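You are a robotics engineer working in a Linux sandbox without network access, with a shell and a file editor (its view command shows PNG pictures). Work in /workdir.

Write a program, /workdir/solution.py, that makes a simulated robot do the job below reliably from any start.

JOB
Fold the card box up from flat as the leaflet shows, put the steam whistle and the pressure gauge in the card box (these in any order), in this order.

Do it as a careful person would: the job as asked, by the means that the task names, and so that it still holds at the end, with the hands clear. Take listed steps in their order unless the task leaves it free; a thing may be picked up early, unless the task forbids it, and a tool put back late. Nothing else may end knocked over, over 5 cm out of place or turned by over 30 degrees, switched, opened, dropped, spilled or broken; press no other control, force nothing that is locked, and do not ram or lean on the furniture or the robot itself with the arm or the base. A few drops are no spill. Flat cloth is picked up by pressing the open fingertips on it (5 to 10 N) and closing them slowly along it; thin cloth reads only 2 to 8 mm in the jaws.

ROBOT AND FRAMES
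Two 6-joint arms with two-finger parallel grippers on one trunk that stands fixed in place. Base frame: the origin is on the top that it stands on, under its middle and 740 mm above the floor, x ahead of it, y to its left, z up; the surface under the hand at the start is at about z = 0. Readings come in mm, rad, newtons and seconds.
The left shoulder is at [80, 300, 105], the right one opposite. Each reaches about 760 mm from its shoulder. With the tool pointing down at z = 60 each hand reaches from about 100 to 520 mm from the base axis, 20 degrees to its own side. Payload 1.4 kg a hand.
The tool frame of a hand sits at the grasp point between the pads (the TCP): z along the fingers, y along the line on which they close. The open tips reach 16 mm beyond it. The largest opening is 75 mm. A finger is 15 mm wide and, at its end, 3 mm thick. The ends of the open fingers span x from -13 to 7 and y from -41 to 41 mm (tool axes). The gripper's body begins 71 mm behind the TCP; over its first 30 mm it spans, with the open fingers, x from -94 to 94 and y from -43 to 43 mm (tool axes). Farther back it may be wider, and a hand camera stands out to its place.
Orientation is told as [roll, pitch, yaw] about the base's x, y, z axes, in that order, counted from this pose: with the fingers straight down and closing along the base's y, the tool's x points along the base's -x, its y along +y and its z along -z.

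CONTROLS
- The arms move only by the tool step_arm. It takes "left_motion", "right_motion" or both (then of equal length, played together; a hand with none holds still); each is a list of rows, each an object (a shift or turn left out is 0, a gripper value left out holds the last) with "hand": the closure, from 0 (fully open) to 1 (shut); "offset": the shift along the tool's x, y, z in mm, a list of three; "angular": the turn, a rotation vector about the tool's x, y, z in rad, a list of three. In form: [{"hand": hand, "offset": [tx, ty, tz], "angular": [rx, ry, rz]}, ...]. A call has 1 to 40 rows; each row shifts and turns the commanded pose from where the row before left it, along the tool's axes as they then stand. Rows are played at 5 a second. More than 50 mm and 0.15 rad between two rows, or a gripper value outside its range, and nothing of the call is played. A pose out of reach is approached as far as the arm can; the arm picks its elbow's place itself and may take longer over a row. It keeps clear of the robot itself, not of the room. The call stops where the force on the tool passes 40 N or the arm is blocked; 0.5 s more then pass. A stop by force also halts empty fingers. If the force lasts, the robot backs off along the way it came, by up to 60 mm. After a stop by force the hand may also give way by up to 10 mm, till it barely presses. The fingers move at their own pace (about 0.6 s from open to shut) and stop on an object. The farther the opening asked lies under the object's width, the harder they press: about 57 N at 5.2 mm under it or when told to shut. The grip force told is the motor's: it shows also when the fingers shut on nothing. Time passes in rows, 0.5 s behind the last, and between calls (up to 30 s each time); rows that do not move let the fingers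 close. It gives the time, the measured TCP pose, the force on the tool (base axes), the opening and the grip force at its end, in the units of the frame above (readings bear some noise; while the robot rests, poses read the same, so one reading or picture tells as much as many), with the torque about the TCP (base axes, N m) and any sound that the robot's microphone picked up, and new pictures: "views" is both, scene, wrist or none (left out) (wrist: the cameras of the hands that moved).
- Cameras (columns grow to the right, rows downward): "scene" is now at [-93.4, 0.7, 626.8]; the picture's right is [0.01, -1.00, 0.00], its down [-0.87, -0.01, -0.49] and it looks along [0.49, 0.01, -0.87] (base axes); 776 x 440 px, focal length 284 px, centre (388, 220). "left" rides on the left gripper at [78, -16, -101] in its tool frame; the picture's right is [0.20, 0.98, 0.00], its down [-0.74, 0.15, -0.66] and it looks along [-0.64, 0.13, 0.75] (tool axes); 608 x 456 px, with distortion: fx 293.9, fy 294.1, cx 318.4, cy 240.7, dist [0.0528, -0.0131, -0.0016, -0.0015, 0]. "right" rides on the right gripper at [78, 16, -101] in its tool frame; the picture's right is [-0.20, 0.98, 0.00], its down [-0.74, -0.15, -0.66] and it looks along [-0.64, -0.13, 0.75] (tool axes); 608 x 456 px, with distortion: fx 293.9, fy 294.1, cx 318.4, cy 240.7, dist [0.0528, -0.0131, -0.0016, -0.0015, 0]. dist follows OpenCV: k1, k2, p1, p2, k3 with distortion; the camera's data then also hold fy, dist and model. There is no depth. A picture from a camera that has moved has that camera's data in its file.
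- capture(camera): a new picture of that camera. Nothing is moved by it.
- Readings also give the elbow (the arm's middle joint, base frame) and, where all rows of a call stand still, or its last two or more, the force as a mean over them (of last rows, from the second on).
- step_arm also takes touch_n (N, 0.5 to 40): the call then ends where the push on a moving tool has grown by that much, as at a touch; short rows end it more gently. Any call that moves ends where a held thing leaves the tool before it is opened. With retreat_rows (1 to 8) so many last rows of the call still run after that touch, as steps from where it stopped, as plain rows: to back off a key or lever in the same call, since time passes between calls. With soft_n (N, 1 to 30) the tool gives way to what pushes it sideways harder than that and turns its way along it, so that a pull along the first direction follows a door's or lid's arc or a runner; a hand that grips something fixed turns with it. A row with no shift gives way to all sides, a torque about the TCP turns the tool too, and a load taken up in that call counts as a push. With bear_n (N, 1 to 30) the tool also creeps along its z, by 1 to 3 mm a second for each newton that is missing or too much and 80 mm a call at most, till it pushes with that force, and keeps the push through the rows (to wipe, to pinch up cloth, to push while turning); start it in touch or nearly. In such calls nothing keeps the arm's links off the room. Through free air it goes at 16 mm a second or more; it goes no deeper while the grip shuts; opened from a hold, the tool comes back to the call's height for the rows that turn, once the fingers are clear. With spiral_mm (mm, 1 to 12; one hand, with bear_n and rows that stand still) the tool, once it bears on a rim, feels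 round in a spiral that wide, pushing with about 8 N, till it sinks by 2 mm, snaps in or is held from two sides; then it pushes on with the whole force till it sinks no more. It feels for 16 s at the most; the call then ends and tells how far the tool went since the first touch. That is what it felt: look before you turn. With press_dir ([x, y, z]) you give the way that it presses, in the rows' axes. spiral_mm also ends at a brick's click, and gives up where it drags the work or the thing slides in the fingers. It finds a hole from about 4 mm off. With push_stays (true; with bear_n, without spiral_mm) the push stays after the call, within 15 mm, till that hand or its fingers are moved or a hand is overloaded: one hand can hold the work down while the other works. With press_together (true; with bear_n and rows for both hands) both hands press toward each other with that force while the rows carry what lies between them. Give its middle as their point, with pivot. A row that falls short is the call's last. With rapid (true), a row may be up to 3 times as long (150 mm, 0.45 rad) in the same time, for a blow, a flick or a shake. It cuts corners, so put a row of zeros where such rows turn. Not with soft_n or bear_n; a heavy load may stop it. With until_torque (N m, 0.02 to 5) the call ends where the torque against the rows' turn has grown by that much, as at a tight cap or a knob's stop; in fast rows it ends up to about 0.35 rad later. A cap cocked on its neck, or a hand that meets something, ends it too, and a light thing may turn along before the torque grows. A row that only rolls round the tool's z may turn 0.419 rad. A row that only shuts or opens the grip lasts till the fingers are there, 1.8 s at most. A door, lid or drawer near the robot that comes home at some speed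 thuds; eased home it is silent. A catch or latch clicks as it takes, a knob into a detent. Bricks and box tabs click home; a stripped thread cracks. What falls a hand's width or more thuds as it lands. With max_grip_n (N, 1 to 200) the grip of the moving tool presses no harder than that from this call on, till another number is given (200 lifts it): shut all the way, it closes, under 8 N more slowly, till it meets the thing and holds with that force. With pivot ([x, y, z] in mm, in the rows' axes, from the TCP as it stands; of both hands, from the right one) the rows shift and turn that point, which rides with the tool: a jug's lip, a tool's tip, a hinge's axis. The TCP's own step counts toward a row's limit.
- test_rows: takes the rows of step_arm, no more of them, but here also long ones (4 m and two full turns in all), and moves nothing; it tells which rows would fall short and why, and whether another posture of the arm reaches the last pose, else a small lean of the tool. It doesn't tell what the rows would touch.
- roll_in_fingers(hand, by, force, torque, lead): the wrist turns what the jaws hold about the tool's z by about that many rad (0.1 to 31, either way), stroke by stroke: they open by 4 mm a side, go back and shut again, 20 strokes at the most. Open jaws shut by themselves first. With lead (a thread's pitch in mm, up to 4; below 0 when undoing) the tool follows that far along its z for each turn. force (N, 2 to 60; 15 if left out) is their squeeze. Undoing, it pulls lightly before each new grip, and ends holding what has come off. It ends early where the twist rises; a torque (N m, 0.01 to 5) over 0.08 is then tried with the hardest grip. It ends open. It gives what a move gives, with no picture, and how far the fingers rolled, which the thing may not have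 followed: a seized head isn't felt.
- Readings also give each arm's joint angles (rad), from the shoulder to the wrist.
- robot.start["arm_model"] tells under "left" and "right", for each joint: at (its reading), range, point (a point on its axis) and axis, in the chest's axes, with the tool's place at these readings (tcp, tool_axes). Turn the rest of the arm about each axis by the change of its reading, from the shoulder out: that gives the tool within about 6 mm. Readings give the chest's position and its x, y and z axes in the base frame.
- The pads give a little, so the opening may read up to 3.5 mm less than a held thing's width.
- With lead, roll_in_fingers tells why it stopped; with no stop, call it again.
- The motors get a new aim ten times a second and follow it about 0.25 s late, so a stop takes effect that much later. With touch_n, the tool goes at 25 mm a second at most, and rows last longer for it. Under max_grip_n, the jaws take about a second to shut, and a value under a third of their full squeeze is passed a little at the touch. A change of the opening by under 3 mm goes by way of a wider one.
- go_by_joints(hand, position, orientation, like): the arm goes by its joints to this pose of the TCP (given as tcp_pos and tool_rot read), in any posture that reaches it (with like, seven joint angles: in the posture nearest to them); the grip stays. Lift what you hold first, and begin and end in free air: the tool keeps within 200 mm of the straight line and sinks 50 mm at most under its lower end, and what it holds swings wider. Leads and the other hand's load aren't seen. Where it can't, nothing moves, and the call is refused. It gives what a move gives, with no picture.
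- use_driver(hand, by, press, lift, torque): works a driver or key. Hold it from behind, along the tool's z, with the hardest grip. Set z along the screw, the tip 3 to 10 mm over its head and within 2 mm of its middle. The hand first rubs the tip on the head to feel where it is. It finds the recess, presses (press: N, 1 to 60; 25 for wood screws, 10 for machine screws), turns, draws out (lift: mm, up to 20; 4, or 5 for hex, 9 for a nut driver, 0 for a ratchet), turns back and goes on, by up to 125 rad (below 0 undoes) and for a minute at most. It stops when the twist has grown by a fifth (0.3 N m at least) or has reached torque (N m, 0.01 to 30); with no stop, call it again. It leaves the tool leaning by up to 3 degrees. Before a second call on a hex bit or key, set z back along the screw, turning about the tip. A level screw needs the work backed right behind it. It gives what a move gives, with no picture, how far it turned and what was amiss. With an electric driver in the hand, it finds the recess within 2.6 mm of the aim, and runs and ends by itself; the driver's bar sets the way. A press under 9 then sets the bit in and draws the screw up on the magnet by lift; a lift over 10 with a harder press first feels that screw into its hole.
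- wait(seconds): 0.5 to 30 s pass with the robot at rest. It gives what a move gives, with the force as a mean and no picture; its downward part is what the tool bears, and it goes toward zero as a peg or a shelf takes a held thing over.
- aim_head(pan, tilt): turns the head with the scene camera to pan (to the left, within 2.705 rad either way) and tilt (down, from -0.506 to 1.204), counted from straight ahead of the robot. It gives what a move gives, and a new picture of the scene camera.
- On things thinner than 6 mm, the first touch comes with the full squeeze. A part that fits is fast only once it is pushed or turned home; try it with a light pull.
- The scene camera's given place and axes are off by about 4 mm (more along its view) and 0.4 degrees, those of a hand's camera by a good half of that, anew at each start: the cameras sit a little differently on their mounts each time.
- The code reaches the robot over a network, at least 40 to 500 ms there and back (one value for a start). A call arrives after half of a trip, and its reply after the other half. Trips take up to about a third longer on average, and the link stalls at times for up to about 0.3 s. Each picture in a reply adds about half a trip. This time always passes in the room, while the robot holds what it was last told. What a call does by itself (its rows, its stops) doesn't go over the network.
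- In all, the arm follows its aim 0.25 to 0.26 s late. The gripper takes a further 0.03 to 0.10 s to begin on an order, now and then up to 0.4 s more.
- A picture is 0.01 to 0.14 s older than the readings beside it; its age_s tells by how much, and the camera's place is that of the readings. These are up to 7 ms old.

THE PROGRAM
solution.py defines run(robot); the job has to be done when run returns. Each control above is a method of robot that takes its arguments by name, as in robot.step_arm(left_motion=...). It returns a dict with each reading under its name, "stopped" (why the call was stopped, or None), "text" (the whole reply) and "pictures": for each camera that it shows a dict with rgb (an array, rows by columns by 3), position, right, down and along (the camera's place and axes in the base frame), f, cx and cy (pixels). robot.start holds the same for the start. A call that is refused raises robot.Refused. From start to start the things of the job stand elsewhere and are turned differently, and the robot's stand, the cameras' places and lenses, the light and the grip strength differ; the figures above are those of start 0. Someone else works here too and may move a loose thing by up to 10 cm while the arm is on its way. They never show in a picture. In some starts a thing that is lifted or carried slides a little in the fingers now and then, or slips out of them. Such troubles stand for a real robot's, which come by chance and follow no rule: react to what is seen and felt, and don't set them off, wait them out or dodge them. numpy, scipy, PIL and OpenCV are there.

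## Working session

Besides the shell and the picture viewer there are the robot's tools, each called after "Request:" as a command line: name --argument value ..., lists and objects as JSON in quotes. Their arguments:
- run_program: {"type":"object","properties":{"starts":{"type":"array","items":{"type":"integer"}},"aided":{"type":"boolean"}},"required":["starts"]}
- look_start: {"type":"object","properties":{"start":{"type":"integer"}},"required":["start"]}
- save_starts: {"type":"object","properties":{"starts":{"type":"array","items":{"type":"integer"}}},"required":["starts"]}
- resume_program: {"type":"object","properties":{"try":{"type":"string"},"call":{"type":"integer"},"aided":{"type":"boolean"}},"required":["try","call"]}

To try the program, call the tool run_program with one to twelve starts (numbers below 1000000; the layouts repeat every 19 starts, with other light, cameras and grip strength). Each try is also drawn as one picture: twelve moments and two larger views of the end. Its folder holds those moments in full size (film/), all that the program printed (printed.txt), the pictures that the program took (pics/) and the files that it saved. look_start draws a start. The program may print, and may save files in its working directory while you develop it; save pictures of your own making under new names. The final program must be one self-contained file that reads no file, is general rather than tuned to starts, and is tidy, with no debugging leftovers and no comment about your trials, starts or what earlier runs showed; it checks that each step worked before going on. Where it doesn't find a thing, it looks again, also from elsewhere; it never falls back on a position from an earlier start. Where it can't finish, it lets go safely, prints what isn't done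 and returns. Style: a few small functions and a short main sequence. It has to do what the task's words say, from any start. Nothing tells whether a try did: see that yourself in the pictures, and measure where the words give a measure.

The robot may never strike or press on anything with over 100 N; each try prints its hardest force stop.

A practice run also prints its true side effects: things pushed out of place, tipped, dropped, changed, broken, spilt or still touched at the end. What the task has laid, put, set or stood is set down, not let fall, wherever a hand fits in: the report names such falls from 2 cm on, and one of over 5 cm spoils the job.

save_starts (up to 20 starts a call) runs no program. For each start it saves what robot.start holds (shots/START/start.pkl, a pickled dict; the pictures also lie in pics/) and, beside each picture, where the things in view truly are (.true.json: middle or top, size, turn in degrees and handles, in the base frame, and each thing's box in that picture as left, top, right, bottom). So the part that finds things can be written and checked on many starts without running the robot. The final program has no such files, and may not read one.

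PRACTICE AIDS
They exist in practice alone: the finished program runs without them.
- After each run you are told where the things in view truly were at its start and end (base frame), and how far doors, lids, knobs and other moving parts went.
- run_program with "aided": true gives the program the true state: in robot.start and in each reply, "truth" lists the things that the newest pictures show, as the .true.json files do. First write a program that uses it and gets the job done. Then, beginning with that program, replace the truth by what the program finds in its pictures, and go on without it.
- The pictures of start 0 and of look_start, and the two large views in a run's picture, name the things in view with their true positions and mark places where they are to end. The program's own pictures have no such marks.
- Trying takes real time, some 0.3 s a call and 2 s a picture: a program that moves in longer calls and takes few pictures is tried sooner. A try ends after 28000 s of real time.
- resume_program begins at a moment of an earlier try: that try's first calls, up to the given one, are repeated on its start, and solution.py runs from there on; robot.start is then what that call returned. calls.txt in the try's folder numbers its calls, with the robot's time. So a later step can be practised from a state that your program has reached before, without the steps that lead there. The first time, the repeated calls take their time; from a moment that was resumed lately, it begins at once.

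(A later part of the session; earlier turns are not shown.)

```bash
cd /workdir; sed -n 500,1000p solution.py
```

```text
            offset, good, jacobian, scale, clear = (np.concatenate(part) for part in zip(*found))
            step = np.zeros(len(state))
            for _ in range(6):
                weight = good / (scale ** 2 + (offset - (jacobian @ step)[:, None]) ** 2) / 4
                information = prior + (jacobian.T * weight.sum(1)) @ jacobian
                step = np.linalg.solve(information, jacobian.T @ (weight * offset).sum(1) + prior @ (self.state - state))
            state += step
        matched = (good & (np.abs(offset - (jacobian @ step)[:, None]) < (1.3, 1.8))).any(1)
        return state, np.linalg.inv(information), (matched & clear).sum(), (~matched & clear).sum()

    def misfit(self, view, state):
        """The areas where a state has card but the table shows, and where card shows but the state has none."""
        camera, hulls = self.camera(view.picture, view.arm, state), panel_hulls(self.panels(state))
        core = cv2.erode(silhouette(camera, hulls, 0).astype(np.uint8), np.ones((5, 5), np.uint8)) > 0
        pixel = (np.linalg.norm(camera.position - self.frame(state)[1]) / camera.focal[0]) ** 2
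        return pixel * vec((core & view.table).sum(), (~silhouette(camera, hulls, 2) & view.card).sum())

    def update(self, views, outcomes=({},)):
        """Adopt the folds among the outcomes that the views bear out best, the first in doubt. Tells whether they do."""
        self.doubt(FOLDS, np.where(np.abs(self.state[FOLDS]) > 3, 2, 0.2))
        before, fits = (self.state, self.cover), []
        for folds in outcomes:
            self.state, self.cover = (part.copy() for part in before)
            self.expect(folds)
            state, cover, matched, missed = self.fit(views)
            bare, stray = np.mean([self.misfit(view, state) for view in views], 0)
            score = matched - missed / 2 - (bare + stray / 2) / 20 + 12 * (not fits)
            fits.append((score, matched >= max(20, 0.6 * missed) and bare < 900, state, cover))
        _, sound, state, cover = max(fits, key=lambda fit: fit[0])
        self.state, self.cover = (state, cover) if sound else before
        return sound


class View:
    """A picture, the arm whose hand took it (None: the head), and where the robot does not hide the room in it."""

    def __init__(self, world, picture, arm):
        self.picture, self.arm, self.camera = picture, arm, world.camera(picture, arm)
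        self.image = cv2.GaussianBlur(picture["rgb"].astype(np.float32), (0, 0), 0.7)
        robot = silhouette(self.camera, world.robot_hulls(arm), 4)
        if arm not in world.casts:
            world.casts[arm] = colour_cast(self.image[robot])
        self.cast, self.open = world.casts[arm], np.pad(~robot[4:-4, 4:-4], 4)
        self.table, self.card = table_coloured(self.image) & self.open, card_coloured(self.image) & self.open

    def clear(self, pixels):
        column, row = np.moveaxis(np.clip(pixels + 0.5, 0, np.array(self.open.shape[::-1]) - 1).astype(int), -1, 0)
        return self.open[row, column]


def finger_apex(camera, guess):
    """The pixel of a fingertip's end near a guess, or None."""
    x, y = np.round(guess).astype(int)
    patch = cv2.resize(camera.rgb[y - 20:y + 30, x - 22:x + 23].astype(np.float32), None, fx=4, fy=4,
                       interpolation=cv2.INTER_CUBIC).max(-1)
    patch = cv2.GaussianBlur(patch, (0, 0), 2)
    finger, ground = np.percentile(patch[-60:], 25), np.percentile(patch[:40], 30)
    if ground - finger < 12:
        return None
    _, labels = cv2.connectedComponents((patch < finger + 0.5 * (ground - finger)).astype(np.uint8))
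    rows, columns = np.nonzero(labels == np.bincount(labels[-1], minlength=2)[1:].argmax() + 1)
    if not len(rows) or rows.min() < 8:
        return None
    end = rows < rows.min() + 8
    return vec(x - 22, y - 20) + (vec(columns[end].mean(), rows.min()) + 0.5) / 4 - 0.5


def correct_mount(arm, picture):
    """Put the place of a hand's camera on the tool right by the open fingertips that it sees. Tells whether it could."""
    camera = Camera(picture, *arm.mount)
    ends = np.array([(7, side * (arm.width / 2 + 1.3), 14) for side in (-1, 1)])
    seen = [finger_apex(camera, pixel) for pixel in camera.project(ends)]
    if any(pixel is None for pixel in seen):
        return False
    jacobian = np.stack([(camera.project(ends - axis) - camera.project(ends)).ravel() for axis in np.eye(3)], 1)
    error = (np.array(seen) - camera.project(ends)).ravel()
    shift = np.linalg.solve(jacobian.T @ jacobian + 0.1 * np.eye(3), jacobian.T @ error)
    if np.abs(error - jacobian @ shift).max() > 2 or np.linalg.norm(shift) > 9:
        return False
    arm.mount = camera.position + shift, camera.axes
    return True


# ---------------------------------------------------------------- finding things
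# A picture is sorted into ground, warm and white, laid out on the table's plane, and matched with a thing's shadow.

WARM, WHITE, AROUND = (-1, 1, -0.2), (-1, -0.3, 1.5), (0.5, -1, -0.7)


def rod(y0, y1, r0, r1, height=14, sides=12):
    around = np.arange(sides) * 2 * np.pi / sides
    return np.array([(r * np.cos(a), y, height + r * np.sin(a)) for y, r in ((y0, r0), (y1, r1)) for a in around])


def drum(radius, z0, z1):
    return np.array([(radius * np.cos(a), radius * np.sin(a), z) for z in (z0, z1) for a in np.arange(20) * np.pi / 10])


class Thing:
    """Convex pieces with their colours, the headings and the width at which it is held, and where it was last seen."""

    def __init__(self, name, pieces, headings=(), width=0.0, period=2 * np.pi):
        self.name, self.pieces, self.headings, self.width, self.period = name, pieces, headings, width, period
        self.size = max(np.linalg.norm(points, axis=1).max() for points, _ in pieces)
        self.place, self.base = None, 0.0

    def hulls(self, place=None):
        x, y, yaw = self.place if place is None else place
        return [points @ turn(UP * yaw).T + (x, y, self.base) for points, _ in self.pieces]

    def distance(self, points):
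        local = (points - (*self.place[:2], self.base)) @ turn(UP * self.place[2])
        return min(np.maximum(piece.min(0) - local, local - piece.max(0)).max(1).min() for piece, _ in self.pieces)


def whistle():
    rods = (44, 58, 7, 7), (32, 44, 16, 16, 14, 6), (26, 32, 9, 9), (-42, 26, 14, 14), (-48, -42, 6, 14), (-58, -48, 4, 4)
    return Thing("steam whistle", [(rod(*sizes), WARM) for sizes in rods], (90, -90), 28, np.pi)


def gauge():
    pieces = [(rod(-44, -24, 6.5, 6.5, 12), WARM), (drum(25.5, 0, 23), WARM), (drum(21, 23, 23), WHITE)]
    return Thing("pressure gauge", pieces, (50, -50, 130, -130), 51)


def sort_colours(view, card=(), others=(), yellower=25.0):
    """Ground, warm and white layers of a view. Card in the given hulls is ground, unless its hue is yellower by so much."""
    hue, saturation, value = np.moveaxis(cv2.cvtColor(np.minimum(view.image / view.cast / 255, 1), cv2.COLOR_RGB2HSV), -1, 0)
    ground = view.table
    warm = ((hue > 15) & (hue < 66) & (value > 0.1) & ~ground) * np.clip((saturation - 0.13) / 0.12, 0, 1)
    white = (~ground & (value > (np.median(value[ground]) if ground.any() else 0.4)) & (saturation < 0.33)) * (1 - warm)
    on_card = silhouette(view.camera, card, 5) & view.card
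    if on_card.sum() > 300:
        share = (on_card & (warm > 0.6)) * np.clip((np.percentile(hue[on_card], 35) + yellower - hue) / 2, 0, 1)
        ground, warm, white = ground + share, warm * (1 - share), white * (1 - share)
    return (np.stack([ground, warm, white], -1) * (view.open & ~silhouette(view.camera, others, 1))[..., None]).astype(np.float32)


def lay_out(camera, layers, spots):
    return cv2.remap(layers, camera.project(spots).astype(np.float32), None, cv2.INTER_LINEAR)


class Table:
    """A map, from the head's views, of how far each spot of the table is from the leaflet, the room's walls and the table's edge."""

    LOW, PITCH = vec(0, -750), 5.0

    def __init__(self, views=(), card=()):
        x, y = np.meshgrid(np.arange(0, 800, self.PITCH), np.arange(-750, 750, self.PITCH), indexing="ij")
        spots = np.dstack([x, y, 0 * x])
        seen = sum((lay_out(view.camera, sort_colours(view, card), spots) for view in views), 0 * spots)
        vote = np.sign(seen[..., 1:].sum(-1) - seen[..., 0])
        side_wall = (vote[:70].sum(0) > 8) & (np.abs(y) > 380)
        taken = ((vote > 0) | (vote == 0) & side_wall).astype(np.uint8)
        taken = cv2.morphologyEx(taken, cv2.MORPH_CLOSE, np.ones((3, 3), np.uint8))
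        taken = cv2.morphologyEx(taken, cv2.MORPH_OPEN, np.ones((15, 15), np.uint8))
        outside, inside = (cv2.distanceTransform(area, cv2.DIST_L2, 3).clip(0, 100) for area in (1 - taken, taken))
        self.distance = (outside - inside) * self.PITCH

    def room(self, points):
        """Below 0 within what is taken; less so for high points, since the leaflet leans back."""
        points = np.asarray(points, float)
        cells = np.clip((points[..., :2] - self.LOW) / self.PITCH + 0.5, 0, np.array(self.distance.shape) - 1)
        distance = self.distance[tuple(np.moveaxis(cells.astype(int), -1, 0))]
        return np.maximum(distance, np.minimum(distance + 0.3 * points[..., 2], 0))


def stencil(thing, place, eye, pitch):
    """The weights with which a thing at a place shows on the plane under it, and the pixel of its origin."""
    shadows = [(eye + (hull - eye) * ((thing.base - eye[2]) / (hull[:, 2:] - eye[2])))[:, :2] - place[:2]
               for hull in thing.hulls(place)]
    band = int(round(max(2, 5 / pitch)))
    origin = band + 1 - np.floor(np.concatenate(shadows).min(0) / pitch).astype(int)
    size = np.ceil(np.concatenate(shadows).max(0) / pitch).astype(int) + origin + band + 2
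    weights, body = np.zeros((*size[::-1], 3), np.float32), np.zeros(size[::-1], np.uint8)
    for shadow, (_, colour) in zip(shadows, thing.pieces):
        outline = cv2.convexHull(np.round((shadow / pitch + origin) * 16).astype(np.int32))
        cv2.fillConvexPoly(weights, outline, colour, shift=4)
        cv2.fillConvexPoly(body, outline, 1, shift=4)
    weights[cv2.dilate(body, np.ones((2 * band + 1,) * 2, np.uint8)) > body] = AROUND
    return weights / weights.max(-1).sum(), origin


def match(thing, camera, layers, table, middle, reach, yaws, pitch):
    """The best score, from -1 to 1, and place of a thing within reach of a spot of the table."""
    stencils = [stencil(thing, vec(*middle[:2], yaw), camera.position, pitch) for yaw in yaws]
    margin = max(np.maximum(origin, weights.shape[1::-1] - origin).max() for weights, origin in stencils)
    half = np.ceil(reach / pitch * np.ones(2)).astype(int)
    x, y = np.meshgrid(*(centre + np.arange(-count - margin, count + margin + 1) * pitch for centre, count in zip(middle, half)))
    spots = np.dstack([x, y, 0 * x + thing.base])
    plan, found = lay_out(camera, layers, spots) * (table.room(spots) > 0)[..., None], []
    for yaw, (weights, origin) in zip(yaws, stencils):
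        first, last = margin - origin, margin - origin + 2 * half + weights.shape[1::-1]
        _, score, _, where = cv2.minMaxLoc(cv2.matchTemplate(plan[first[1]:last[1], first[0]:last[0]], weights, cv2.TM_CCORR))
        found.append((score, vec(*middle[:2] + (where - half) * pitch, yaw)))
    return max(found, key=lambda result: result[0])


def locate(thing, camera, layers, table, middle, reach, yaws):
    """Search for a thing, coarsely and then finely. Gives the score and the place."""
    pitch = 6.0 if thing.size > 100 else 3.0
    _, place = match(thing, camera, layers, table, middle, reach, yaws, pitch)
    _, place = match(thing, camera, layers, table, place, 7 * pitch, yaws, pitch * 2 / 3)
    return match(thing, camera, layers, table, place, 2 * pitch, place[2] + np.radians(np.arange(-10, 11, 2)), pitch / 3)


def fit_height(thing, camera, layers, table):
    """Slide a thing along the line of sight to where its size fits a near picture best."""
    spot, yaws, found = vec(*thing.place[:2], thing.base), thing.place[2] + np.radians([-3, -1, 0, 1, 3]), []
    for thing.base in spot[2] + np.arange(-12, 13, 3.0):
        middle = spot + (camera.position - spot) * (thing.base - spot[2]) / (camera.position[2] - spot[2])
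        score, place = match(thing, camera, layers, table, middle, 4, yaws, 0.7)
        found.append((score - (thing.base / 60) ** 2, thing.base, place))
    _, thing.base, thing.place = max(found, key=lambda result: result[0])


# ---------------------------------------------------------------- moving

class Pose:
    """Where the fingertips go, how the hand is turned, its opening, and the force that it applies."""

    def __init__(self, tip, tool, gap=0.0, force=(0, 0, 0), torque=(0, 0, 0)):
        self.tip, self.tool, self.gap, self.force, self.torque = vec(*tip), tool, gap, vec(*force), vec(*torque)

    def moved(self, shift=(0, 0, 0), **changes):
        return Pose(**{**vars(self), "tip": self.tip + shift, **changes})

    def within(self, rotation, origin):
        return Pose(origin + rotation @ self.tip, rotation @ self.tool, self.gap,
                    rotation @ self.force, rotation @ self.torque)

    def toward(self, other, share):
        def between(name):
            return getattr(self, name) * (1 - share) + getattr(other, name) * share

        return Pose(between("tip"), self.tool @ turn(share * turn_vector(self.tool.T @ other.tool)),
                    other.gap, between("force"), between("torque"))


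class Cell:
    """The robot, moved in true poses: what the arms misread, their friction and their softness are allowed for."""

    def __init__(self, robot):
        self.robot = robot
        self.arms = {side: Arm(robot.start, side) for side in NAME}
        self.world, self.table, self.things = World(self.arms), Table(), (whistle(), gauge())
        self.work_place = vec(262, 0, 0)      # x, y and yaw of the box where both arms reach all its creases
        self.holder = self.carrier = None     # the hand that holds the box down, and the one that carries a thing
        self.clicks, self.pressed = 0, False  # what was heard and felt of the wall in work
        self.shapes = []                      # the folds that the flap in work may have sprung to

    def take(self, reply):
        self.clicks += str(reply.get("heard")).count("click")
        for arm in self.arms.values():
            before = arm.joints
            arm.read(reply)
            moved = np.abs(arm.joints - before)
            self.world.doubt(SLACK[arm.side], np.minimum(moved, np.radians(0.2)) + 0.025 * moved)
        return reply

    def slack(self, side):
        return self.world.state[SLACK[side]]

    def meant(self, side):
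        arm = self.arms[side]
        return Pose(*arm.tip(arm.meant + self.slack(side)), arm.gap, *arm.load)

    def actual(self, side):
        arm = self.arms[side]
        return Pose(*arm.tip(arm.joints + self.slack(side)), arm.width, *arm.load)

    def at_box(self, pose):
        return pose.within(*self.world.frame())

    def to_box(self, pose):
        rotation, origin = self.world.frame()
        return pose.within(rotation.T, -rotation.T @ origin)

    def reach(self, side, poses, joints=None):
        """The joint readings along poses, and the worst miss."""
        arm, slack = self.arms[side], self.slack(side)
        limits = arm.range + slack[:, None] + (0.04, -0.04)
        path, worst = [arm.meant if joints is None else joints], 0.0
        for pose in poses:
            joints, miss = arm.solve(pose.tip, pose.tool, path[-1] + slack, limits)
            path.append(joints - slack)
            worst = max(worst, miss)
        return path[1:], worst

    def move(self, paths, step=25.0, rest=1, loosely=False, **options):
        """Lead one or both hands through their poses (base frame), by about step mm a row."""
        paths = {side: [self.meant(side)] + (path if isinstance(path, list) else [path]) for side, path in paths.items()}
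        poses = {side: [] for side in paths}
        for leg in range(1, max(len(path) for path in paths.values()) + rest):
            legs = {side: (path[min(leg - 1, len(path) - 1)], path[min(leg, len(path) - 1)]) for side, path in paths.items()}
            count = max(max(np.linalg.norm(b.tip - a.tip) / step, np.linalg.norm(b.force - a.force) / 4,
                            np.linalg.norm(turn_vector(a.tool.T @ b.tool)) / min(0.12, step / 100), 1)
                        for a, b in legs.values())
            count = int(np.ceil(count - 1e-6))
            for side, (a, b) in legs.items():
                poses[side] += [a.toward(b, (i + 1) / count) for i in range(count)]
        reached = {side: self.reach(side, poses[side]) for side in paths}
        for side, (_, miss) in reached.items():
            if miss > 6 and not loosely:
                raise Trouble(f"a pose is out of the {NAME[side]} arm's reach")
        self.play({side: [(self.arms[side].lead(joints, self.slack(side), pose.force, pose.torque), pose.gap)
                          for joints, pose in zip(reached[side][0], poses[side])] for side in paths}, loosely, **options)

    def go(self, side, poses, **options):
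        """Lead one hand through poses given in the box's frame."""
        self.move({side: [self.at_box(pose) for pose in (poses if isinstance(poses, list) else [poses])]}, **options)

    def play(self, aims, loosely, restarts=8, **options):
        """Send (joint aim, opening) lists as rows. Card that springs in the fingers ends a call, and the rest is sent anew."""
        rows, steps = {side: [] for side in aims}, []
        for step, both in enumerate(zip(*aims.values())):
            count = max(self.arms[side].rows_needed(aim) for side, (aim, _) in zip(aims, both))
            steps += [step] * count
            for side, (aim, gap) in zip(aims, both):
                arm = self.arms[side]
                rows[side] += [arm.row_to(part, gap) for part in np.linspace(arm.aim, aim, count + 1)[1:]]
        for first in range(0, len(steps), 40):
            motions = {NAME[side] + "_motion": some[first:first + 40] for side, some in rows.items()}
            reply = self.take(self.robot.step_arm(**motions, views="none", **options))
            why = reply["stopped"] or next((text for key, text in reply.items() if "out of reach" in key), "")
            if not why:
                continue
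            row, short = re.search(r"row (\d+)", why), re.search(r"short by ([\d.]+) mm", why)
            last = steps[min(first + int(row[1]), len(steps)) - 1 if row else first]
            if "held thing" in why and restarts and not self.carrier:
                aims = {side: aims.get(side, [(arm.aim, arm.gap)] * (steps[-1] + 1))[last:] for side, arm in self.arms.items()}
                for arm in self.arms.values():
                    arm.aim, arm.adrift = arm.joints.copy(), True
                return self.play(aims, loosely, restarts - 1, **options)
            for side in NAME if reply["stopped"] else aims:
                self.arms[side].let_be(self.arms[side].joints if reply["stopped"] else aims[side][last][0])
            if loosely or short and float(short[1]) < 6 and last >= steps[-1] - 1:
                return
            raise Trouble(why)

    def meets_body(self, side, poses):
        """Whether a hand on its way through poses would meet the robot's own body."""
        arm = copy.copy(self.arms[side])
        rows = [arm.row_to(joints, arm.gap) for joints in self.reach(side, poses)[0]]
        try:
            return "robot's body" in self.robot.test_rows(**{arm.name + "_motion": rows})["text"]
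        except self.robot.Refused:
            return True

    def anchor(self, side):
        """In free air, make the robot's commanded pose the arm's aim again."""
        arm = self.arms[side]
        if arm.adrift:
            tcp, tool = arm.chain(arm.aim)[:2]
            with contextlib.suppress(self.robot.Refused):
                self.take(self.robot.go_by_joints(
                    hand=arm.name, position=tcp.tolist(), like=np.insert(arm.aim, 2, 0).tolist(),
                    orientation=Rotation.from_matrix(tool @ TOOL_DOWN).as_euler("xyz").tolist()))
                arm.adrift = False

    def withdraw(self, side, height=80.0, opening=OPENING):
        """Let go and draw the hand up and out of the work."""
        arm, here = self.arms[side], self.actual(side)
        if here.tip[2] < height - 15:
            opened = arm.width > 1
            tool = attitude(heading_of(here.tool), 10) if opened and abs(here.tool[2, 1]) > 0.1 else here.tool
            upright = Pose(here.tip + UP, tool, arm.width + 3 * opened)
            loose = upright.moved(gap=opening * opened)
            self.move({side: [upright, loose, loose, loose.moved((height - here.tip[2]) * UP)]}, step=15, loosely=True, max_grip_n=200)
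        self.anchor(side)
        if side == self.holder:
            self.holder = None

    def route(self, side, goal, height, early_height=None, start=None):
        """Poses that bring a hand over the table to a goal, around its shoulder and turned the way its wrist allows."""
        start, shoulder = start or self.meant(side), self.arms[side].points[0] * (1, 1, 0)

        def bearing(pose):
            azimuth = np.degrees(np.arctan2(*(pose.tip - shoulder)[1::-1]))
            return np.radians(azimuth + wrap(heading_of(pose.tool) - azimuth, 360))

        swing, path = bearing(goal) - bearing(start), []
        keep_off = min(200, *(np.hypot(*(pose.tip - shoulder)[:2]) for pose in (start, goal)))
        for share in np.linspace(0, 1, 7):
            pose = start.toward(goal.moved(tool=turn(-UP * swing) @ goal.tool), share)
            out = (pose.tip - shoulder) * (1, 1, 0)
            least = np.interp(np.hypot(*(goal.tip - pose.tip)[:2]), (220, 280), (height, early_height or height))
            tip = shoulder + out * max(1, keep_off / np.linalg.norm(out)) + UP * max(pose.tip[2], least)
            path.append(Pose(tip, turn(UP * swing * share) @ pose.tool, goal.gap if share else start.gap))
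        return path + [goal]

    def travel(self, goals, height=90.0, early_height=None, step=40.0, loosely=False):
        self.move({side: self.route(side, goal, height, early_height) for side, goal in goals.items()}, step, 1, loosely)

    def settle(self, side, tolerance=0.8, tries=3):
        """Work off what friction has left of a move through free air."""
        arm = self.arms[side]
        for _ in range(tries):
            if np.linalg.norm(arm.tip(arm.meant)[0] - arm.tip(arm.joints)[0]) < tolerance:
                break
            error = (arm.meant - arm.joints) * (np.abs(arm.meant - arm.joints) > 0.0012)
            onward = error * arm.lag > 0
            lag = np.where(error == 0, arm.lag, np.sign(error) * FRICTION_LAG)
            arm.trim = arm.trim + error * np.where(onward & (lag == arm.lag), 1, 0.5)
            arm.lag = lag
            self.move({side: self.meant(side)}, rest=1)

    def view(self, side=None):
        """A new picture from a hand's camera, or from the head's."""
        name, arm = NAME.get(side, "scene"), self.arms.get(side)
        picture = self.robot.capture(camera=name)["pictures"][name]
        if arm and not arm.mount_checked and arm.width > 65:
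            arm.mount_checked = correct_mount(arm, picture)
        return View(self.world, picture, arm)

    def find_box(self, views, outcomes=({},)):
        """Search the whole table, in the last of the views, for the box as it is folded now."""
        frames = panel_frames({**dict(zip(HINGES, self.world.state[FOLDS])), **outcomes[0]})
        box = Thing("card box", [(hull, WARM) for hull in panel_hulls(frames)])
        score, place = locate(box, views[-1].camera, sort_colours(views[-1]), Table(), vec(320, 0), vec(240, 400),
                              self.world.state[2] + np.radians(np.arange(-90, 90, 10)))
        if score > 0.3:
            self.world.assume(BOX, place, vec(8, 8, 0.05))
        return score > 0.3 and self.world.update(views, outcomes)

    def look(self, *sides, outcomes=({},)):
        """Bring the estimate of the box up to date from the named hands' cameras (None: the head's)."""
        views, before = [self.view(side) for side in sides], self.world.state[:2].copy()
        if not self.world.update(views, outcomes):
            views += [] if sides[-1] is None else [self.view()]
            outcomes = [outcomes[0], *self.shapes]
            if not (self.world.update(views, outcomes) or self.find_box(views, outcomes)):
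                raise Trouble("the box cannot be made out")
        if np.linalg.norm(self.world.state[:2] - before) > 30:
            raise Moved("the box has moved")

    def find(self, thing, views, reach=None, least=0.5):
        """Bring a thing's place up to date, within reach of the last one or anywhere. Tells whether it was seen."""
        near, card, found = reach is not None, panel_hulls(self.world.panels()), []
        middle, reach = (thing.place, reach) if near else (vec(330, 0), vec(250, 570))
        others = [hull for other in self.things if near and other is not thing and other.place is not None for hull in other.hulls()]
        yaws = np.radians(np.arange(0, 360, 10))
        for view in views:
            layers = sort_colours(view, card, others, 4.5 if near or min(map(self.world.fold, ENDS)) > 45 else 25)
            found.append((*locate(thing, view.camera, layers, self.table, middle, reach, yaws), view, layers))
        score, place, view, layers = max(found, key=lambda result: result[0])
        if near:
            unturned = locate(thing, view.camera, layers, self.table, place, 6, middle[2:])
            place = unturned[1] if unturned[0] > score - 0.015 else place
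        if score > least:
            thing.place = place
            if view.arm:
                fit_height(thing, view.camera, layers, self.table)
        return score > least


# ---------------------------------------------------------------- folding
# Poses are given in the box's frame. Every stroke gives the folds that it expects to have left.

INNER, OUTER = -1, 1             # the two fingers, as they stand to a crease
END_SHAPES = [(0, 0, 0), (0, 7, 7), (18, 7, 10), (35, 8, 13), (52, 30, 40), (52, 50, 66), (90, 80, 100)]


def set_after(bend):
    """The angle that a crease springs back to."""
    return max(0.0, 0.6 * (bend - 15))


def end_folds(side, angles):
    return {(part, side): angle for part, angle in zip(("outer", "top", "inner"), angles)}


def park(cell, *sides):
    for side in sides:
        cell.withdraw(side)
        cell.travel({side: Pose((300, 290 * side, 110), attitude(-30 * side, 10), cell.arms[side].gap)}, loosely=True)


def holding(side, along):
    """Shut fingers on the floor, leaning away from the other hand."""
    return Pose((-6, side * along, THICK), attitude(0, 10, -20 * side))


def lead_both(cell, stages, **options):
    cell.move({side: [stage[side] for stage in stages] for side in NAME}, **options)


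def drag(cell, hands, here, there):
    """Press both hands on the card and lead them, against its friction, from one place of the box to another."""
    way = {side: hands(there)[side].tip - hands(here)[side].tip for side in NAME}
    onward = {side: way[side] / max(np.linalg.norm(way[side]), 4) for side in NAME}

    def dragging(place):
        return {side: pose.moved(force=8 * (0.45 * onward[side] - UP)) for side, pose in hands(place).items()}

    lead_both(cell, [hands(here), hands(here, 0, 8)], step=6, rest=0)
    cell.world.state[BOX] = there
    cell.world.doubt(BOX, vec(8, 8, 0.05))
    lead_both(cell, [dragging(place) for place in np.linspace(here, there, 5)], step=12)
    ahead, behind = dragging(there), np.inf
    goal = {side: ahead[side].tip + 7 * onward[side] for side in NAME}
```

```bash
cd /workdir; sed -n 1000,1400p solution.py
```

```text
    goal = {side: ahead[side].tip + 7 * onward[side] for side in NAME}
    for _ in range(4):
        short = {side: (goal[side] - cell.actual(side).tip) * (1, 1, 0) for side in NAME}
        before, behind = behind, max(map(np.linalg.norm, short.values()))
        if not 2.5 < behind < before - 1:
            break
        ahead = {side: ahead[side].moved(short[side] * min(1, 22 / behind)) for side in NAME}
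        lead_both(cell, [ahead], step=8)
    lead_both(cell, [hands(there, 0, 5), hands(there), hands(there, 80)], step=20)


def slide(cell):
    """Slide the box toward the work place, turning it by 35 degrees at most."""
    here, target = cell.world.state[BOX].copy(), cell.work_place
    swing = np.clip(target[2] - here[2], -0.6, 0.6)
    middle, back = vec(np.clip(target[0] + 10 - here[0], -25, 25), 0, THICK), turn(-UP * (here[2] + swing / 2))

    def hands(place, height=0.0, press=0.0):
        frame = turn(UP * place[2]), vec(*place[:2], height)
        if max(map(cell.world.fold, EARS)) > 30:
            poses = {side: holding(side, 45).within(*frame) for side in NAME}
        else:
            poses = {side: Pose(frame[0] @ back @ (middle + (0, 98 * side, 0)) + frame[1], attitude(-80 * side, 22))
                     for side in NAME}
        return {side: pose.moved(force=-press * UP) for side, pose in poses.items()}

    cell.travel(hands(here, 80), 80)
    cell.look(LEFT, RIGHT, None)
    lead_both(cell, [hands(cell.world.state[BOX], 15)])
    cell.look(LEFT, RIGHT)
    here = cell.world.state[BOX].copy()
    drag(cell, hands, here, vec(*target[:2], here[2] + swing))
    cell.look(LEFT, RIGHT, None)


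def misplaced(cell, tolerance):
    return (np.abs(cell.world.state[BOX] - cell.work_place) > tolerance).any()


def put_in_place(cell):
    for _ in range(6):
        if not misplaced(cell, (10, 25, 0.07)):
            break
        try:
            slide(cell)
        except Trouble:
            recover(cell, RIGHT)
    park(cell, LEFT, RIGHT)


def hold_down(cell, side):
    """Press the floor on the table with one hand."""
    spot = holding(side, 45 if cell.world.fold(("outer", side)) > 25 else 55)
    cell.travel({side: cell.at_box(spot.moved(vec(0, 20 * side, 80)))}, 83)
    cell.look(side)
    cell.go(side, [spot.moved(10 * UP), spot, spot.moved(force=-21 * UP)], step=12)
    cell.holder = side


def recover(cell, side):
    """Take both hands off the box and see how it stands."""
    cell.withdraw(side)
    cell.withdraw(-side)
    cell.world.doubt(BOX, vec(10, 10, 0.05))
    try:
        cell.look(LEFT, RIGHT, None, outcomes=[{}, *cell.shapes])
    except Trouble:
        park(cell, side, -side)
        with contextlib.suppress(Trouble):
            cell.look(LEFT, RIGHT, None, outcomes=[{}, *cell.shapes])


def work(cell, side, aim, done, stroke, shapes, tries=5, held=True):
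    """Repeat a hand's stroke till its aim is seen to be reached, the other hand holding the box."""
    cell.shapes, tolerance = shapes, vec(40, 50, 0.13)
    for _ in range(tries):
        if done():
            break
        try:
            if misplaced(cell, tolerance):
                park(cell, side, -side)
                put_in_place(cell)
            if held and cell.holder != -side:
                park(cell, *([-side, side] if cell.holder == side else []))
                hold_down(cell, -side)
            expected = stroke()
            cell.anchor(side)
            cell.world.doubt(BOX, vec(3, 3, 0.025) * (1 if held else 2))
            cell.look(side, None, outcomes=[expected, *shapes])
        except Trouble:
            recover(cell, side)
            tolerance *= 0.7
    cell.shapes = []
    if not done():
        raise Trouble(f"{aim} would not fold")


class Crease:
    """A level crease of the box, and poses of a hand whose fingers close across it."""

    def __init__(self, side, point, out, heading, flap, clear):
        self.side, self.point, self.out, self.heading = side, vec(*point), vec(*out), heading
        self.flap, self.clear = flap, clear

    def pose(self, inset, lean, span, pitch, press=0.0, gap=None):
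        """The inner finger's tip on the card inside the crease, the tips leaning outward by lean and span apart."""
        upright = attitude(self.heading, np.interp(lean, (0, 40), (min(pitch, 6), pitch)))
        tool = turn(np.cross(self.out, UP) * np.radians(lean)) @ upright
        offset = (self.out * np.cos(np.radians(lean)) + UP * np.sin(np.radians(lean))) * span / 2
        return Pose(self.point - inset * self.out + offset, tool, span if gap is None else gap,
                    -press * UP, np.cross(offset, press * UP))


def take_edge(cell, crease, angle, pitch, inset, span):
    """Come down across a crease and shut the fingers till the outer one has the flap's edge."""
    side, wide = crease.side, crease.pose(inset, -3, span + 9, pitch)
    cell.go(side, [wide.moved(crease.clear * UP), wide.moved(14 * UP)])
    cell.look(side)
    cell.go(side, wide.moved(4 * UP), step=5)
    cell.settle(side)
    if angle < 15:
        cell.look(side)
    cell.go(side, [wide, wide.moved(force=-12 * UP), crease.pose(inset, -3, span, pitch, 12, 0)], step=4, rest=6, max_grip_n=3)


def fork(cell, crease, angle, lean, pitch, inset):
    """One finger holds the card down inside a crease; the other takes the flap's edge and rolls it up.

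    A flap that already stands steeply slides in between the fingers and is laid over further.
    Gives the angle that the flap was bent to.
    """
    side, arm = crease.side, cell.arms[crease.side]
    press, grip = (28, 16) if angle < 15 else (18, 12)
    span = inset + crease.flap * np.cos(np.radians(angle + 3)) + THICK / 2 * np.sin(np.radians(angle))

    def pose(lean, span, press=0.0, gap=None, inset=inset):
        return crease.pose(inset, lean, span, pitch, press, gap)

    take_edge(cell, crease, angle, pitch, inset, span)
    firm = pose(-3, arm.width, press, 0)
    cell.go(side, firm.moved(torque=firm.torque / 3), max_grip_n=6, rest=0)
    cell.go(side, firm.moved(torque=firm.torque / 3), max_grip_n=grip, rest=2)
    for parts in np.array_split(np.linspace(-3, lean, 5)[1:], 1 if angle < 15 else 4):
        slid, held = np.clip((span - arm.width - 15) / 3, 0, 6), arm.width
        cell.go(side, [pose(part, held - 1 - (part - parts[0]) / 7, np.interp(part, (15, 40), (press, 12)), 0, inset - slid)
                       for part in parts], step=14, rest=0, max_grip_n=grip)
    if angle < 20 and arm.width < span - 20:
        cell.withdraw(side, crease.clear + 10, arm.width + 20)
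        return angle
    for part in (lean, lean + 6):
        pinched = pose(part, max(arm.width - 4, 3), 10, 0, 4 if arm.width < 25 else inset)
        if angle < 20 or arm.width > (38 if part == lean else 25) or cell.reach(side, [cell.at_box(pinched)])[1] > 2:
            break
        cell.go(side, pinched, step=6, rest=1, max_grip_n=22)
        lean = part
    held = arm.width
    if held < 25:
        cell.go(side, [pose(part, held, 8, 0, 4) for part in (lean - 15, lean - 30, 0)]
                + [pose(0, 30, 0, None, 8), pose(0, 40, 0, None, 12).moved(65 * UP)], step=15, max_grip_n=10)
        return 90 + lean - 1.2 * held
    cell.go(side, [pose(lean, span, 10) for span in np.arange(held + 4, held + 18, 4)]
            + [pose(lean, held + 16), pose(lean / 2, 70).moved(20 * UP), pose(0, 70).moved(crease.clear * UP)], step=15)
    return angle + 1.2 * (lean + 3)


def come_over(cell, side, pose):
    """Bring a hand to a pose above the box, clear of its flaps, unless it is about there."""
    here = cell.to_box(cell.meant(side))
    if np.hypot(*(here.tip - pose.tip)[:2]) > 40 or abs(wrap(heading_of(here.tool) - heading_of(pose.tool), 360)) > 30:
        cell.travel({side: cell.at_box(pose)}, pose.tip[2])


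def raise_wall(cell, wall):
    hinge, angle = ("wall", wall), cell.world.fold(("wall", wall))
    crease = Crease(RIGHT, (wall * HALF_WIDTH, 0, THICK), (wall, 0, 0), 90, WALL_EDGE - HALF_WIDTH, 45)
    come_over(cell, RIGHT, crease.pose(0, 0, 70, 10).moved(72 * UP))
    bend = fork(cell, crease, angle, 30 if angle < 3 else 40, 6 if wall == FAR else 25, 13 if angle < 15 else 10)
    return {hinge: max(angle, set_after(bend))}


def lift_end(cell, side):
    """Bend the tip of an end flap off the table, so that a finger can get under it."""
    middle, hinges = (TOP_CREASE + INNER_CREASE) / 2, (("top", side), ("inner", side))
    crease = Crease(side, (0, side * middle, THICK), (0, side, 0), 0, INNER_EDGE - middle, 62)
    come_over(cell, side, crease.pose(-20, 0, 70, 10).moved(87 * UP))
    bend = fork(cell, crease, sum(map(cell.world.fold, hinges)), 34, 5, 9)
    return {hinge: max(cell.world.fold(hinge), bend / 8) for hinge in hinges}


def against(frame, panel, point, tool, way):
    """The pose in which shut fingers that come along a way just touch a panel's outer face near a point of it."""
    rotation, origin = frame
    tip, rim = rotation @ point + origin, (finger_rims(0) - TIP) @ tool.T
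    for _ in range(3):
        local = (tip + rim - origin) @ rotation
        local = local[beyond(SHAPE[panel][3], local) < 1]
        if len(local):
            tip = tip - way * local[:, 2].max() / (way @ rotation[:, 2])
    return Pose(tip, tool)


def behind_wall(wall, side, angle, back=0.0, push=0.0):
    """The shut fingers on a long wall's outer face."""
    hinge = "wall", wall
    frame = panel_frames({hinge: angle})[hinge]
    way = frame[0][:, 2]
    lean = np.interp(angle, (70, 130), (9 if wall == FAR else -20, 0))
    tool = turn(np.radians([0, lean, 0])) @ attitude(-90 * side, 12)
    point = vec(wall * (HALF_WIDTH + np.interp(angle, (50, 90, 135), (36, 32, 38))), 62 * side, 0)
    return against(frame, hinge, point, tool, way).moved(-back * way, force=push * way)


def lay_down(cell, wall, side):
    """Press a long wall over on the floor, so that it springs back to upright."""
    hinge = "wall", wall
    cell.travel({side: cell.at_box(behind_wall(wall, side, cell.world.fold(hinge), 12).moved(50 * UP))}, 70)
    cell.look(side)
    start = cell.world.fold(hinge)
    cell.go(side, behind_wall(wall, side, start, 12), step=15, rest=0)
    cell.go(side, [behind_wall(wall, side, angle, 0, np.interp(angle, (70, 132), (0, 7)))
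                   for angle in np.linspace(start, 132, 6)], step=6)
    fix = np.zeros(3)
    for reached, angle, push in ((135, 142, 12), (142, 150, 18), (150, 158, 26)):
        fix[:2] += 0.6 * (behind_wall(wall, side, reached).tip - cell.to_box(cell.actual(side)).tip)[:2]
        cell.go(side, behind_wall(wall, side, angle, 0, push).moved(fix), step=4, rest=2)
    cell.pressed = 7 < cell.actual(side).tip[2] < 31
    clear = behind_wall(wall, side, 85, 10)
    cell.go(side, [behind_wall(wall, side, angle, 0, push) for angle, push in ((145, 10), (130, 6), (115, 3), (100, 0), (85, 0))]
            + [clear, clear.moved(50 * UP)], step=10)
    return {hinge: 88, **{("ear", wall, end): -35 for end in NAME}}


def straighten(cell, wall, side):
    """Nudge a long wall that has sagged outward back to upright."""
    hinge = "wall", wall
    start = min(cell.world.fold(hinge), 85)
    clear = behind_wall(wall, side, start, 12)
    cell.go(side, [Pose((0, 170 * side, 125), attitude(-45 * side, 10)), clear.moved(55 * UP)])
    cell.look(side)
    cell.go(side, clear, step=15, rest=0)
    cell.go(side, [behind_wall(wall, side, start), behind_wall(wall, side, 97, 0, 2)], step=5, rest=3)
    cell.go(side, [clear, clear.moved(55 * UP)], step=15)
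    cell.look(side, outcomes=[{hinge: 89}])


def fold_ear(cell, hinge):
    """Sweep an ear inward with the shut fingers, past the angle that it is to keep."""
    _, wall, side = hinge
    bend, rest = 168 if wall == NEAR else 163, 86

    def behind(angle, back=0.0):
        frame = panel_frames({("wall", wall): cell.world.fold(("wall", wall)), hinge: angle})[hinge]
        way = frame[0][:, 2] * (1, 1, 0) / np.linalg.norm(frame[0][:2, 2])
        point = vec(wall * (HALF_WIDTH + 13), side * (EAR_CREASE + np.interp(angle, (-30, 0, 45, 100), (36, 42, 42, 37))), 0)
        heading = side * (np.clip(105 - angle, 0, 45) if wall == NEAR else np.interp(angle, (15, 90, 120), (-75, 0, 35)))
        tilt = np.interp(angle, (40, 90, 140), (-8, -2, 5) if wall == NEAR else (4, -10, -33))
        tool = turn(np.radians([-12 * side * np.clip(angle / 40, 0, 1), tilt, 0])) @ attitude(heading)
        return against(frame, hinge, point, tool, way).moved(-back * way, force=way * np.interp(angle, (110, 160), (0, 1)))

    cell.go(side, behind(cell.world.fold(hinge), 14).moved(55 * UP))
    cell.look(side, outcomes=[{}, *cell.shapes])
    start = cell.world.fold(hinge)
    cell.go(side, [behind(start, 14).moved(45 * UP), behind(start, 14)], step=15, rest=0)
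    cell.go(side, [behind(angle) for angle in np.linspace(start, bend, 14)], step=9, rest=3)
    clear = behind(rest, 6).moved(55 * UP)
    cell.go(side, [behind(angle) for angle in np.arange(bend, rest, -15)] + [behind(rest, 6), clear], step=12, rest=0)
    cell.go(side, clear.moved(vec(45 * (wall == NEAR), 0, 5)))
    return {hinge: rest}


def at_end(side, out, height, lean, span, press=0.0, push=0.0, gap=None, finger=OUTER):
    """One fingertip at a distance out from an end's crease, the tips leaning toward the box."""
    across = vec(0, side * np.cos(np.radians(lean)), -np.sin(np.radians(lean)))
    tip = vec(np.interp(out, (0, 100), (-8, 12)), side * (HALF_LENGTH + out), height) - finger * across * span / 2
    return Pose(tip, attitude(0, 0, -side * lean), span if gap is None else gap, (0, -side * push, -press))


def raise_end(cell, side):
    """Slide the lower finger under an end flap and swing the flap up."""
    def pose(out, height, lean=50, press=0.0):
        return at_end(side, out, height, lean, 36, press)

    cell.go(side, [Pose((0, 200 * side, 80), attitude(0, 10), 36), pose(115, 55, 20), pose(115, 20)])
    cell.look(side)
    cell.go(side, [pose(112, 2), pose(112, 2, press=3)], step=6)
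    cell.go(side, pose(92, 2, press=2), step=5)
    cell.go(side, [pose(88, 14), pose(80, 36), pose(64, 60), pose(40, 78, 45),
                   pose(8, 86, 40), pose(-14, 80, 40), pose(-30, 68, 40)], step=12)
    cell.go(side, [pose(-10, 80, 40), pose(20, 76, 45), pose(50, 62), pose(85, 45), pose(115, 40)], step=20)
    return end_folds(side, (35, 8, 13))


def roll_over(cell, side):
    """Stand the outer wall up with one finger and roll the inner wall over it and down with the other."""
    pose = functools.partial(at_end, side)
    push = 5 if cell.world.fold(("top", side)) + cell.world.fold(("inner", side)) > 60 else 1
    cell.go(side, [Pose((10, 200 * side, 125), attitude(0, 10)), pose(125, 50, 52, 28)])
    cell.look(side)
    cell.go(side, [pose(125, 22, 52, 28), pose(85, 22, 52, 28), pose(54, 36, 54, 40), pose(20, 36, 54, 52)],
            step=15, rest=0, max_grip_n=200)
    cell.go(side, pose(2, 33, 45, 46, 2, push), step=8, rest=2)
    cell.go(side, [pose(2, 27, 27, 44, 5, push), pose(2, 23, 11, 37, 5, 1)], step=8)
    cell.go(side, pose(2, 9, 0, 35, 2), step=6)
    cell.go(side, [pose(2, 8, -1, 28), pose(2, 9, -2, 22), pose(2, 11, -3, 16)], step=8, rest=2)


def tuck(cell, side):
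    """Pinch the double wall and drag the inner one down, then wipe it down with one finger, till its tabs click."""
    shift = np.zeros(3)

    def pinch(height, press=0.0):
        return at_end(side, 2, height, -5, 10, press, gap=0).moved(shift)

    def inner(out, height, press=0.0, push=0.0):
        return at_end(side, out, height, -4, 18, press, -push, finger=INNER).moved(shift)

    for grip, press, wipe in ((10, 24, 12), (0, 0, 14), (13, 28, 12), (0, 0, 16)):
        cell.go(side, pinch(13), step=8, rest=6, max_grip_n=22)
        shift[1] = cell.to_box(cell.actual(side)).tip[1] - side * EAR_CREASE
        if grip and not cell.clicks:
            cell.go(side, pinch(12, 2), rest=3, max_grip_n=grip)
            cell.go(side, pinch(4, press), step=4, rest=3, max_grip_n=grip)
            cell.go(side, pinch(max(cell.actual(side).tip[2], 6)), rest=2, max_grip_n=grip)
        if not cell.clicks:
            cell.go(side, [inner(-10, 10), inner(-10, 19), inner(-8, 19, 0, wipe), inner(-8, 6, wipe, wipe)],
                    step=4, rest=2, max_grip_n=200)
            cell.go(side, [inner(-10, 7), inner(-10, 14)], step=6)
        if cell.clicks:
            break
    poses = (2, 12, 0, 10, 0, 0, cell.arms[side].gap), (8, 12, 0, 22), (14, 12, 0, 36), (28, 14, 10, 62), (34, 80, 10, 70)
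    cell.go(side, [at_end(side, *pose).moved(shift) for pose in poses], step=10, max_grip_n=200)


def press_home(cell, side):
    """Press down on the top of a standing double wall, over its inner crease. Tells whether the wall was felt there."""
    for along in (87, 90, 84):
        spot = Pose((-8, side * along, 52), attitude(-25 * side))
        cell.go(side, [spot.moved(30 * UP, gap=cell.arms[side].gap), spot.moved(15 * UP)], step=15, rest=3)
        cell.look(side)
        cell.go(side, spot.moved(6 * UP), step=10)
        cell.settle(side)
        cell.go(side, spot.moved(force=-8 * UP), step=4, rest=2)
        spot.tip[2] = cell.actual(side).tip[2]
        if spot.tip[2] > 45:
            cell.go(side, spot.moved(force=-29 * UP), step=4, rest=3)
        felt = cell.actual(side).tip[2] > 42
        cell.go(side, [spot, spot.moved(35 * UP)], step=10)
        if felt:
            return True
    return False


def close_end(cell, side):
    """Roll an end's inner wall in, unless it stands there already, and press it home."""
    if cell.world.fold(("outer", side)) < 82 or cell.pressed:
        for wall in (NEAR, FAR):
            if cell.world.fold(("wall", wall)) < 88.5:
                straighten(cell, wall, side)
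        cell.clicks, cell.pressed = 0, False
        roll_over(cell, side)
        tuck(cell, side)
        if not cell.clicks:
            return end_folds(side, END_SHAPES[-2])
        cell.world.expect(end_folds(side, END_SHAPES[-1]))
    cell.pressed = press_home(cell, side)
    return end_folds(side, (90, 90, 90))


def stand_walls(cell):
    fold, side = cell.world.fold, RIGHT
    for wall in (FAR, NEAR):
        hinge = "wall", wall
        work(cell, side, "a long wall", lambda: fold(hinge) > 45, lambda: raise_wall(cell, wall),
             [{hinge: angle} for angle in range(0, 90, 17)], 14, held=False)
    park(cell, side)
    put_in_place(cell)
    for wall in (FAR, NEAR):
        hinge, cell.pressed = ("wall", wall), False
        work(cell, side, "a long wall", lambda: cell.pressed and fold(hinge) > 76, lambda: lay_down(cell, wall, side),
             [{hinge: angle, **{("ear", wall, end): ears for end in NAME}} for angle, ears in ((50, 0), (70, 0), (75, -25))])


def ready_end(cell, side):
    """Lift an end flap's tip and fold the two ears of that end in."""
    fold = cell.world.fold
    work(cell, side, "an end flap", lambda: fold(("top", side)) + fold(("inner", side)) > 7, lambda: lift_end(cell, side),
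         [end_folds(side, shape) for shape in END_SHAPES[:3]], 8)
    for wall in (NEAR, FAR):
        hinge = "ear", wall, side
        work(cell, side, "an ear", lambda: fold(hinge) > 72, lambda: fold_ear(cell, hinge),
             [{hinge: angle} for angle in (-35, -5, 25, 55, 85)])


def finish_end(cell, side):
    fold, shapes = cell.world.fold, [end_folds(side, shape) for shape in END_SHAPES]
    cell.clicks, cell.pressed = 0, False
    for tries in (2, 2, 3):
        with contextlib.suppress(Trouble):
            work(cell, side, "an end wall", lambda: fold(("outer", side)) > 22, lambda: raise_end(cell, side), shapes, tries)
            break
        cell.world.expect({("ear", wall, side): 68 for wall in (NEAR, FAR)})
```

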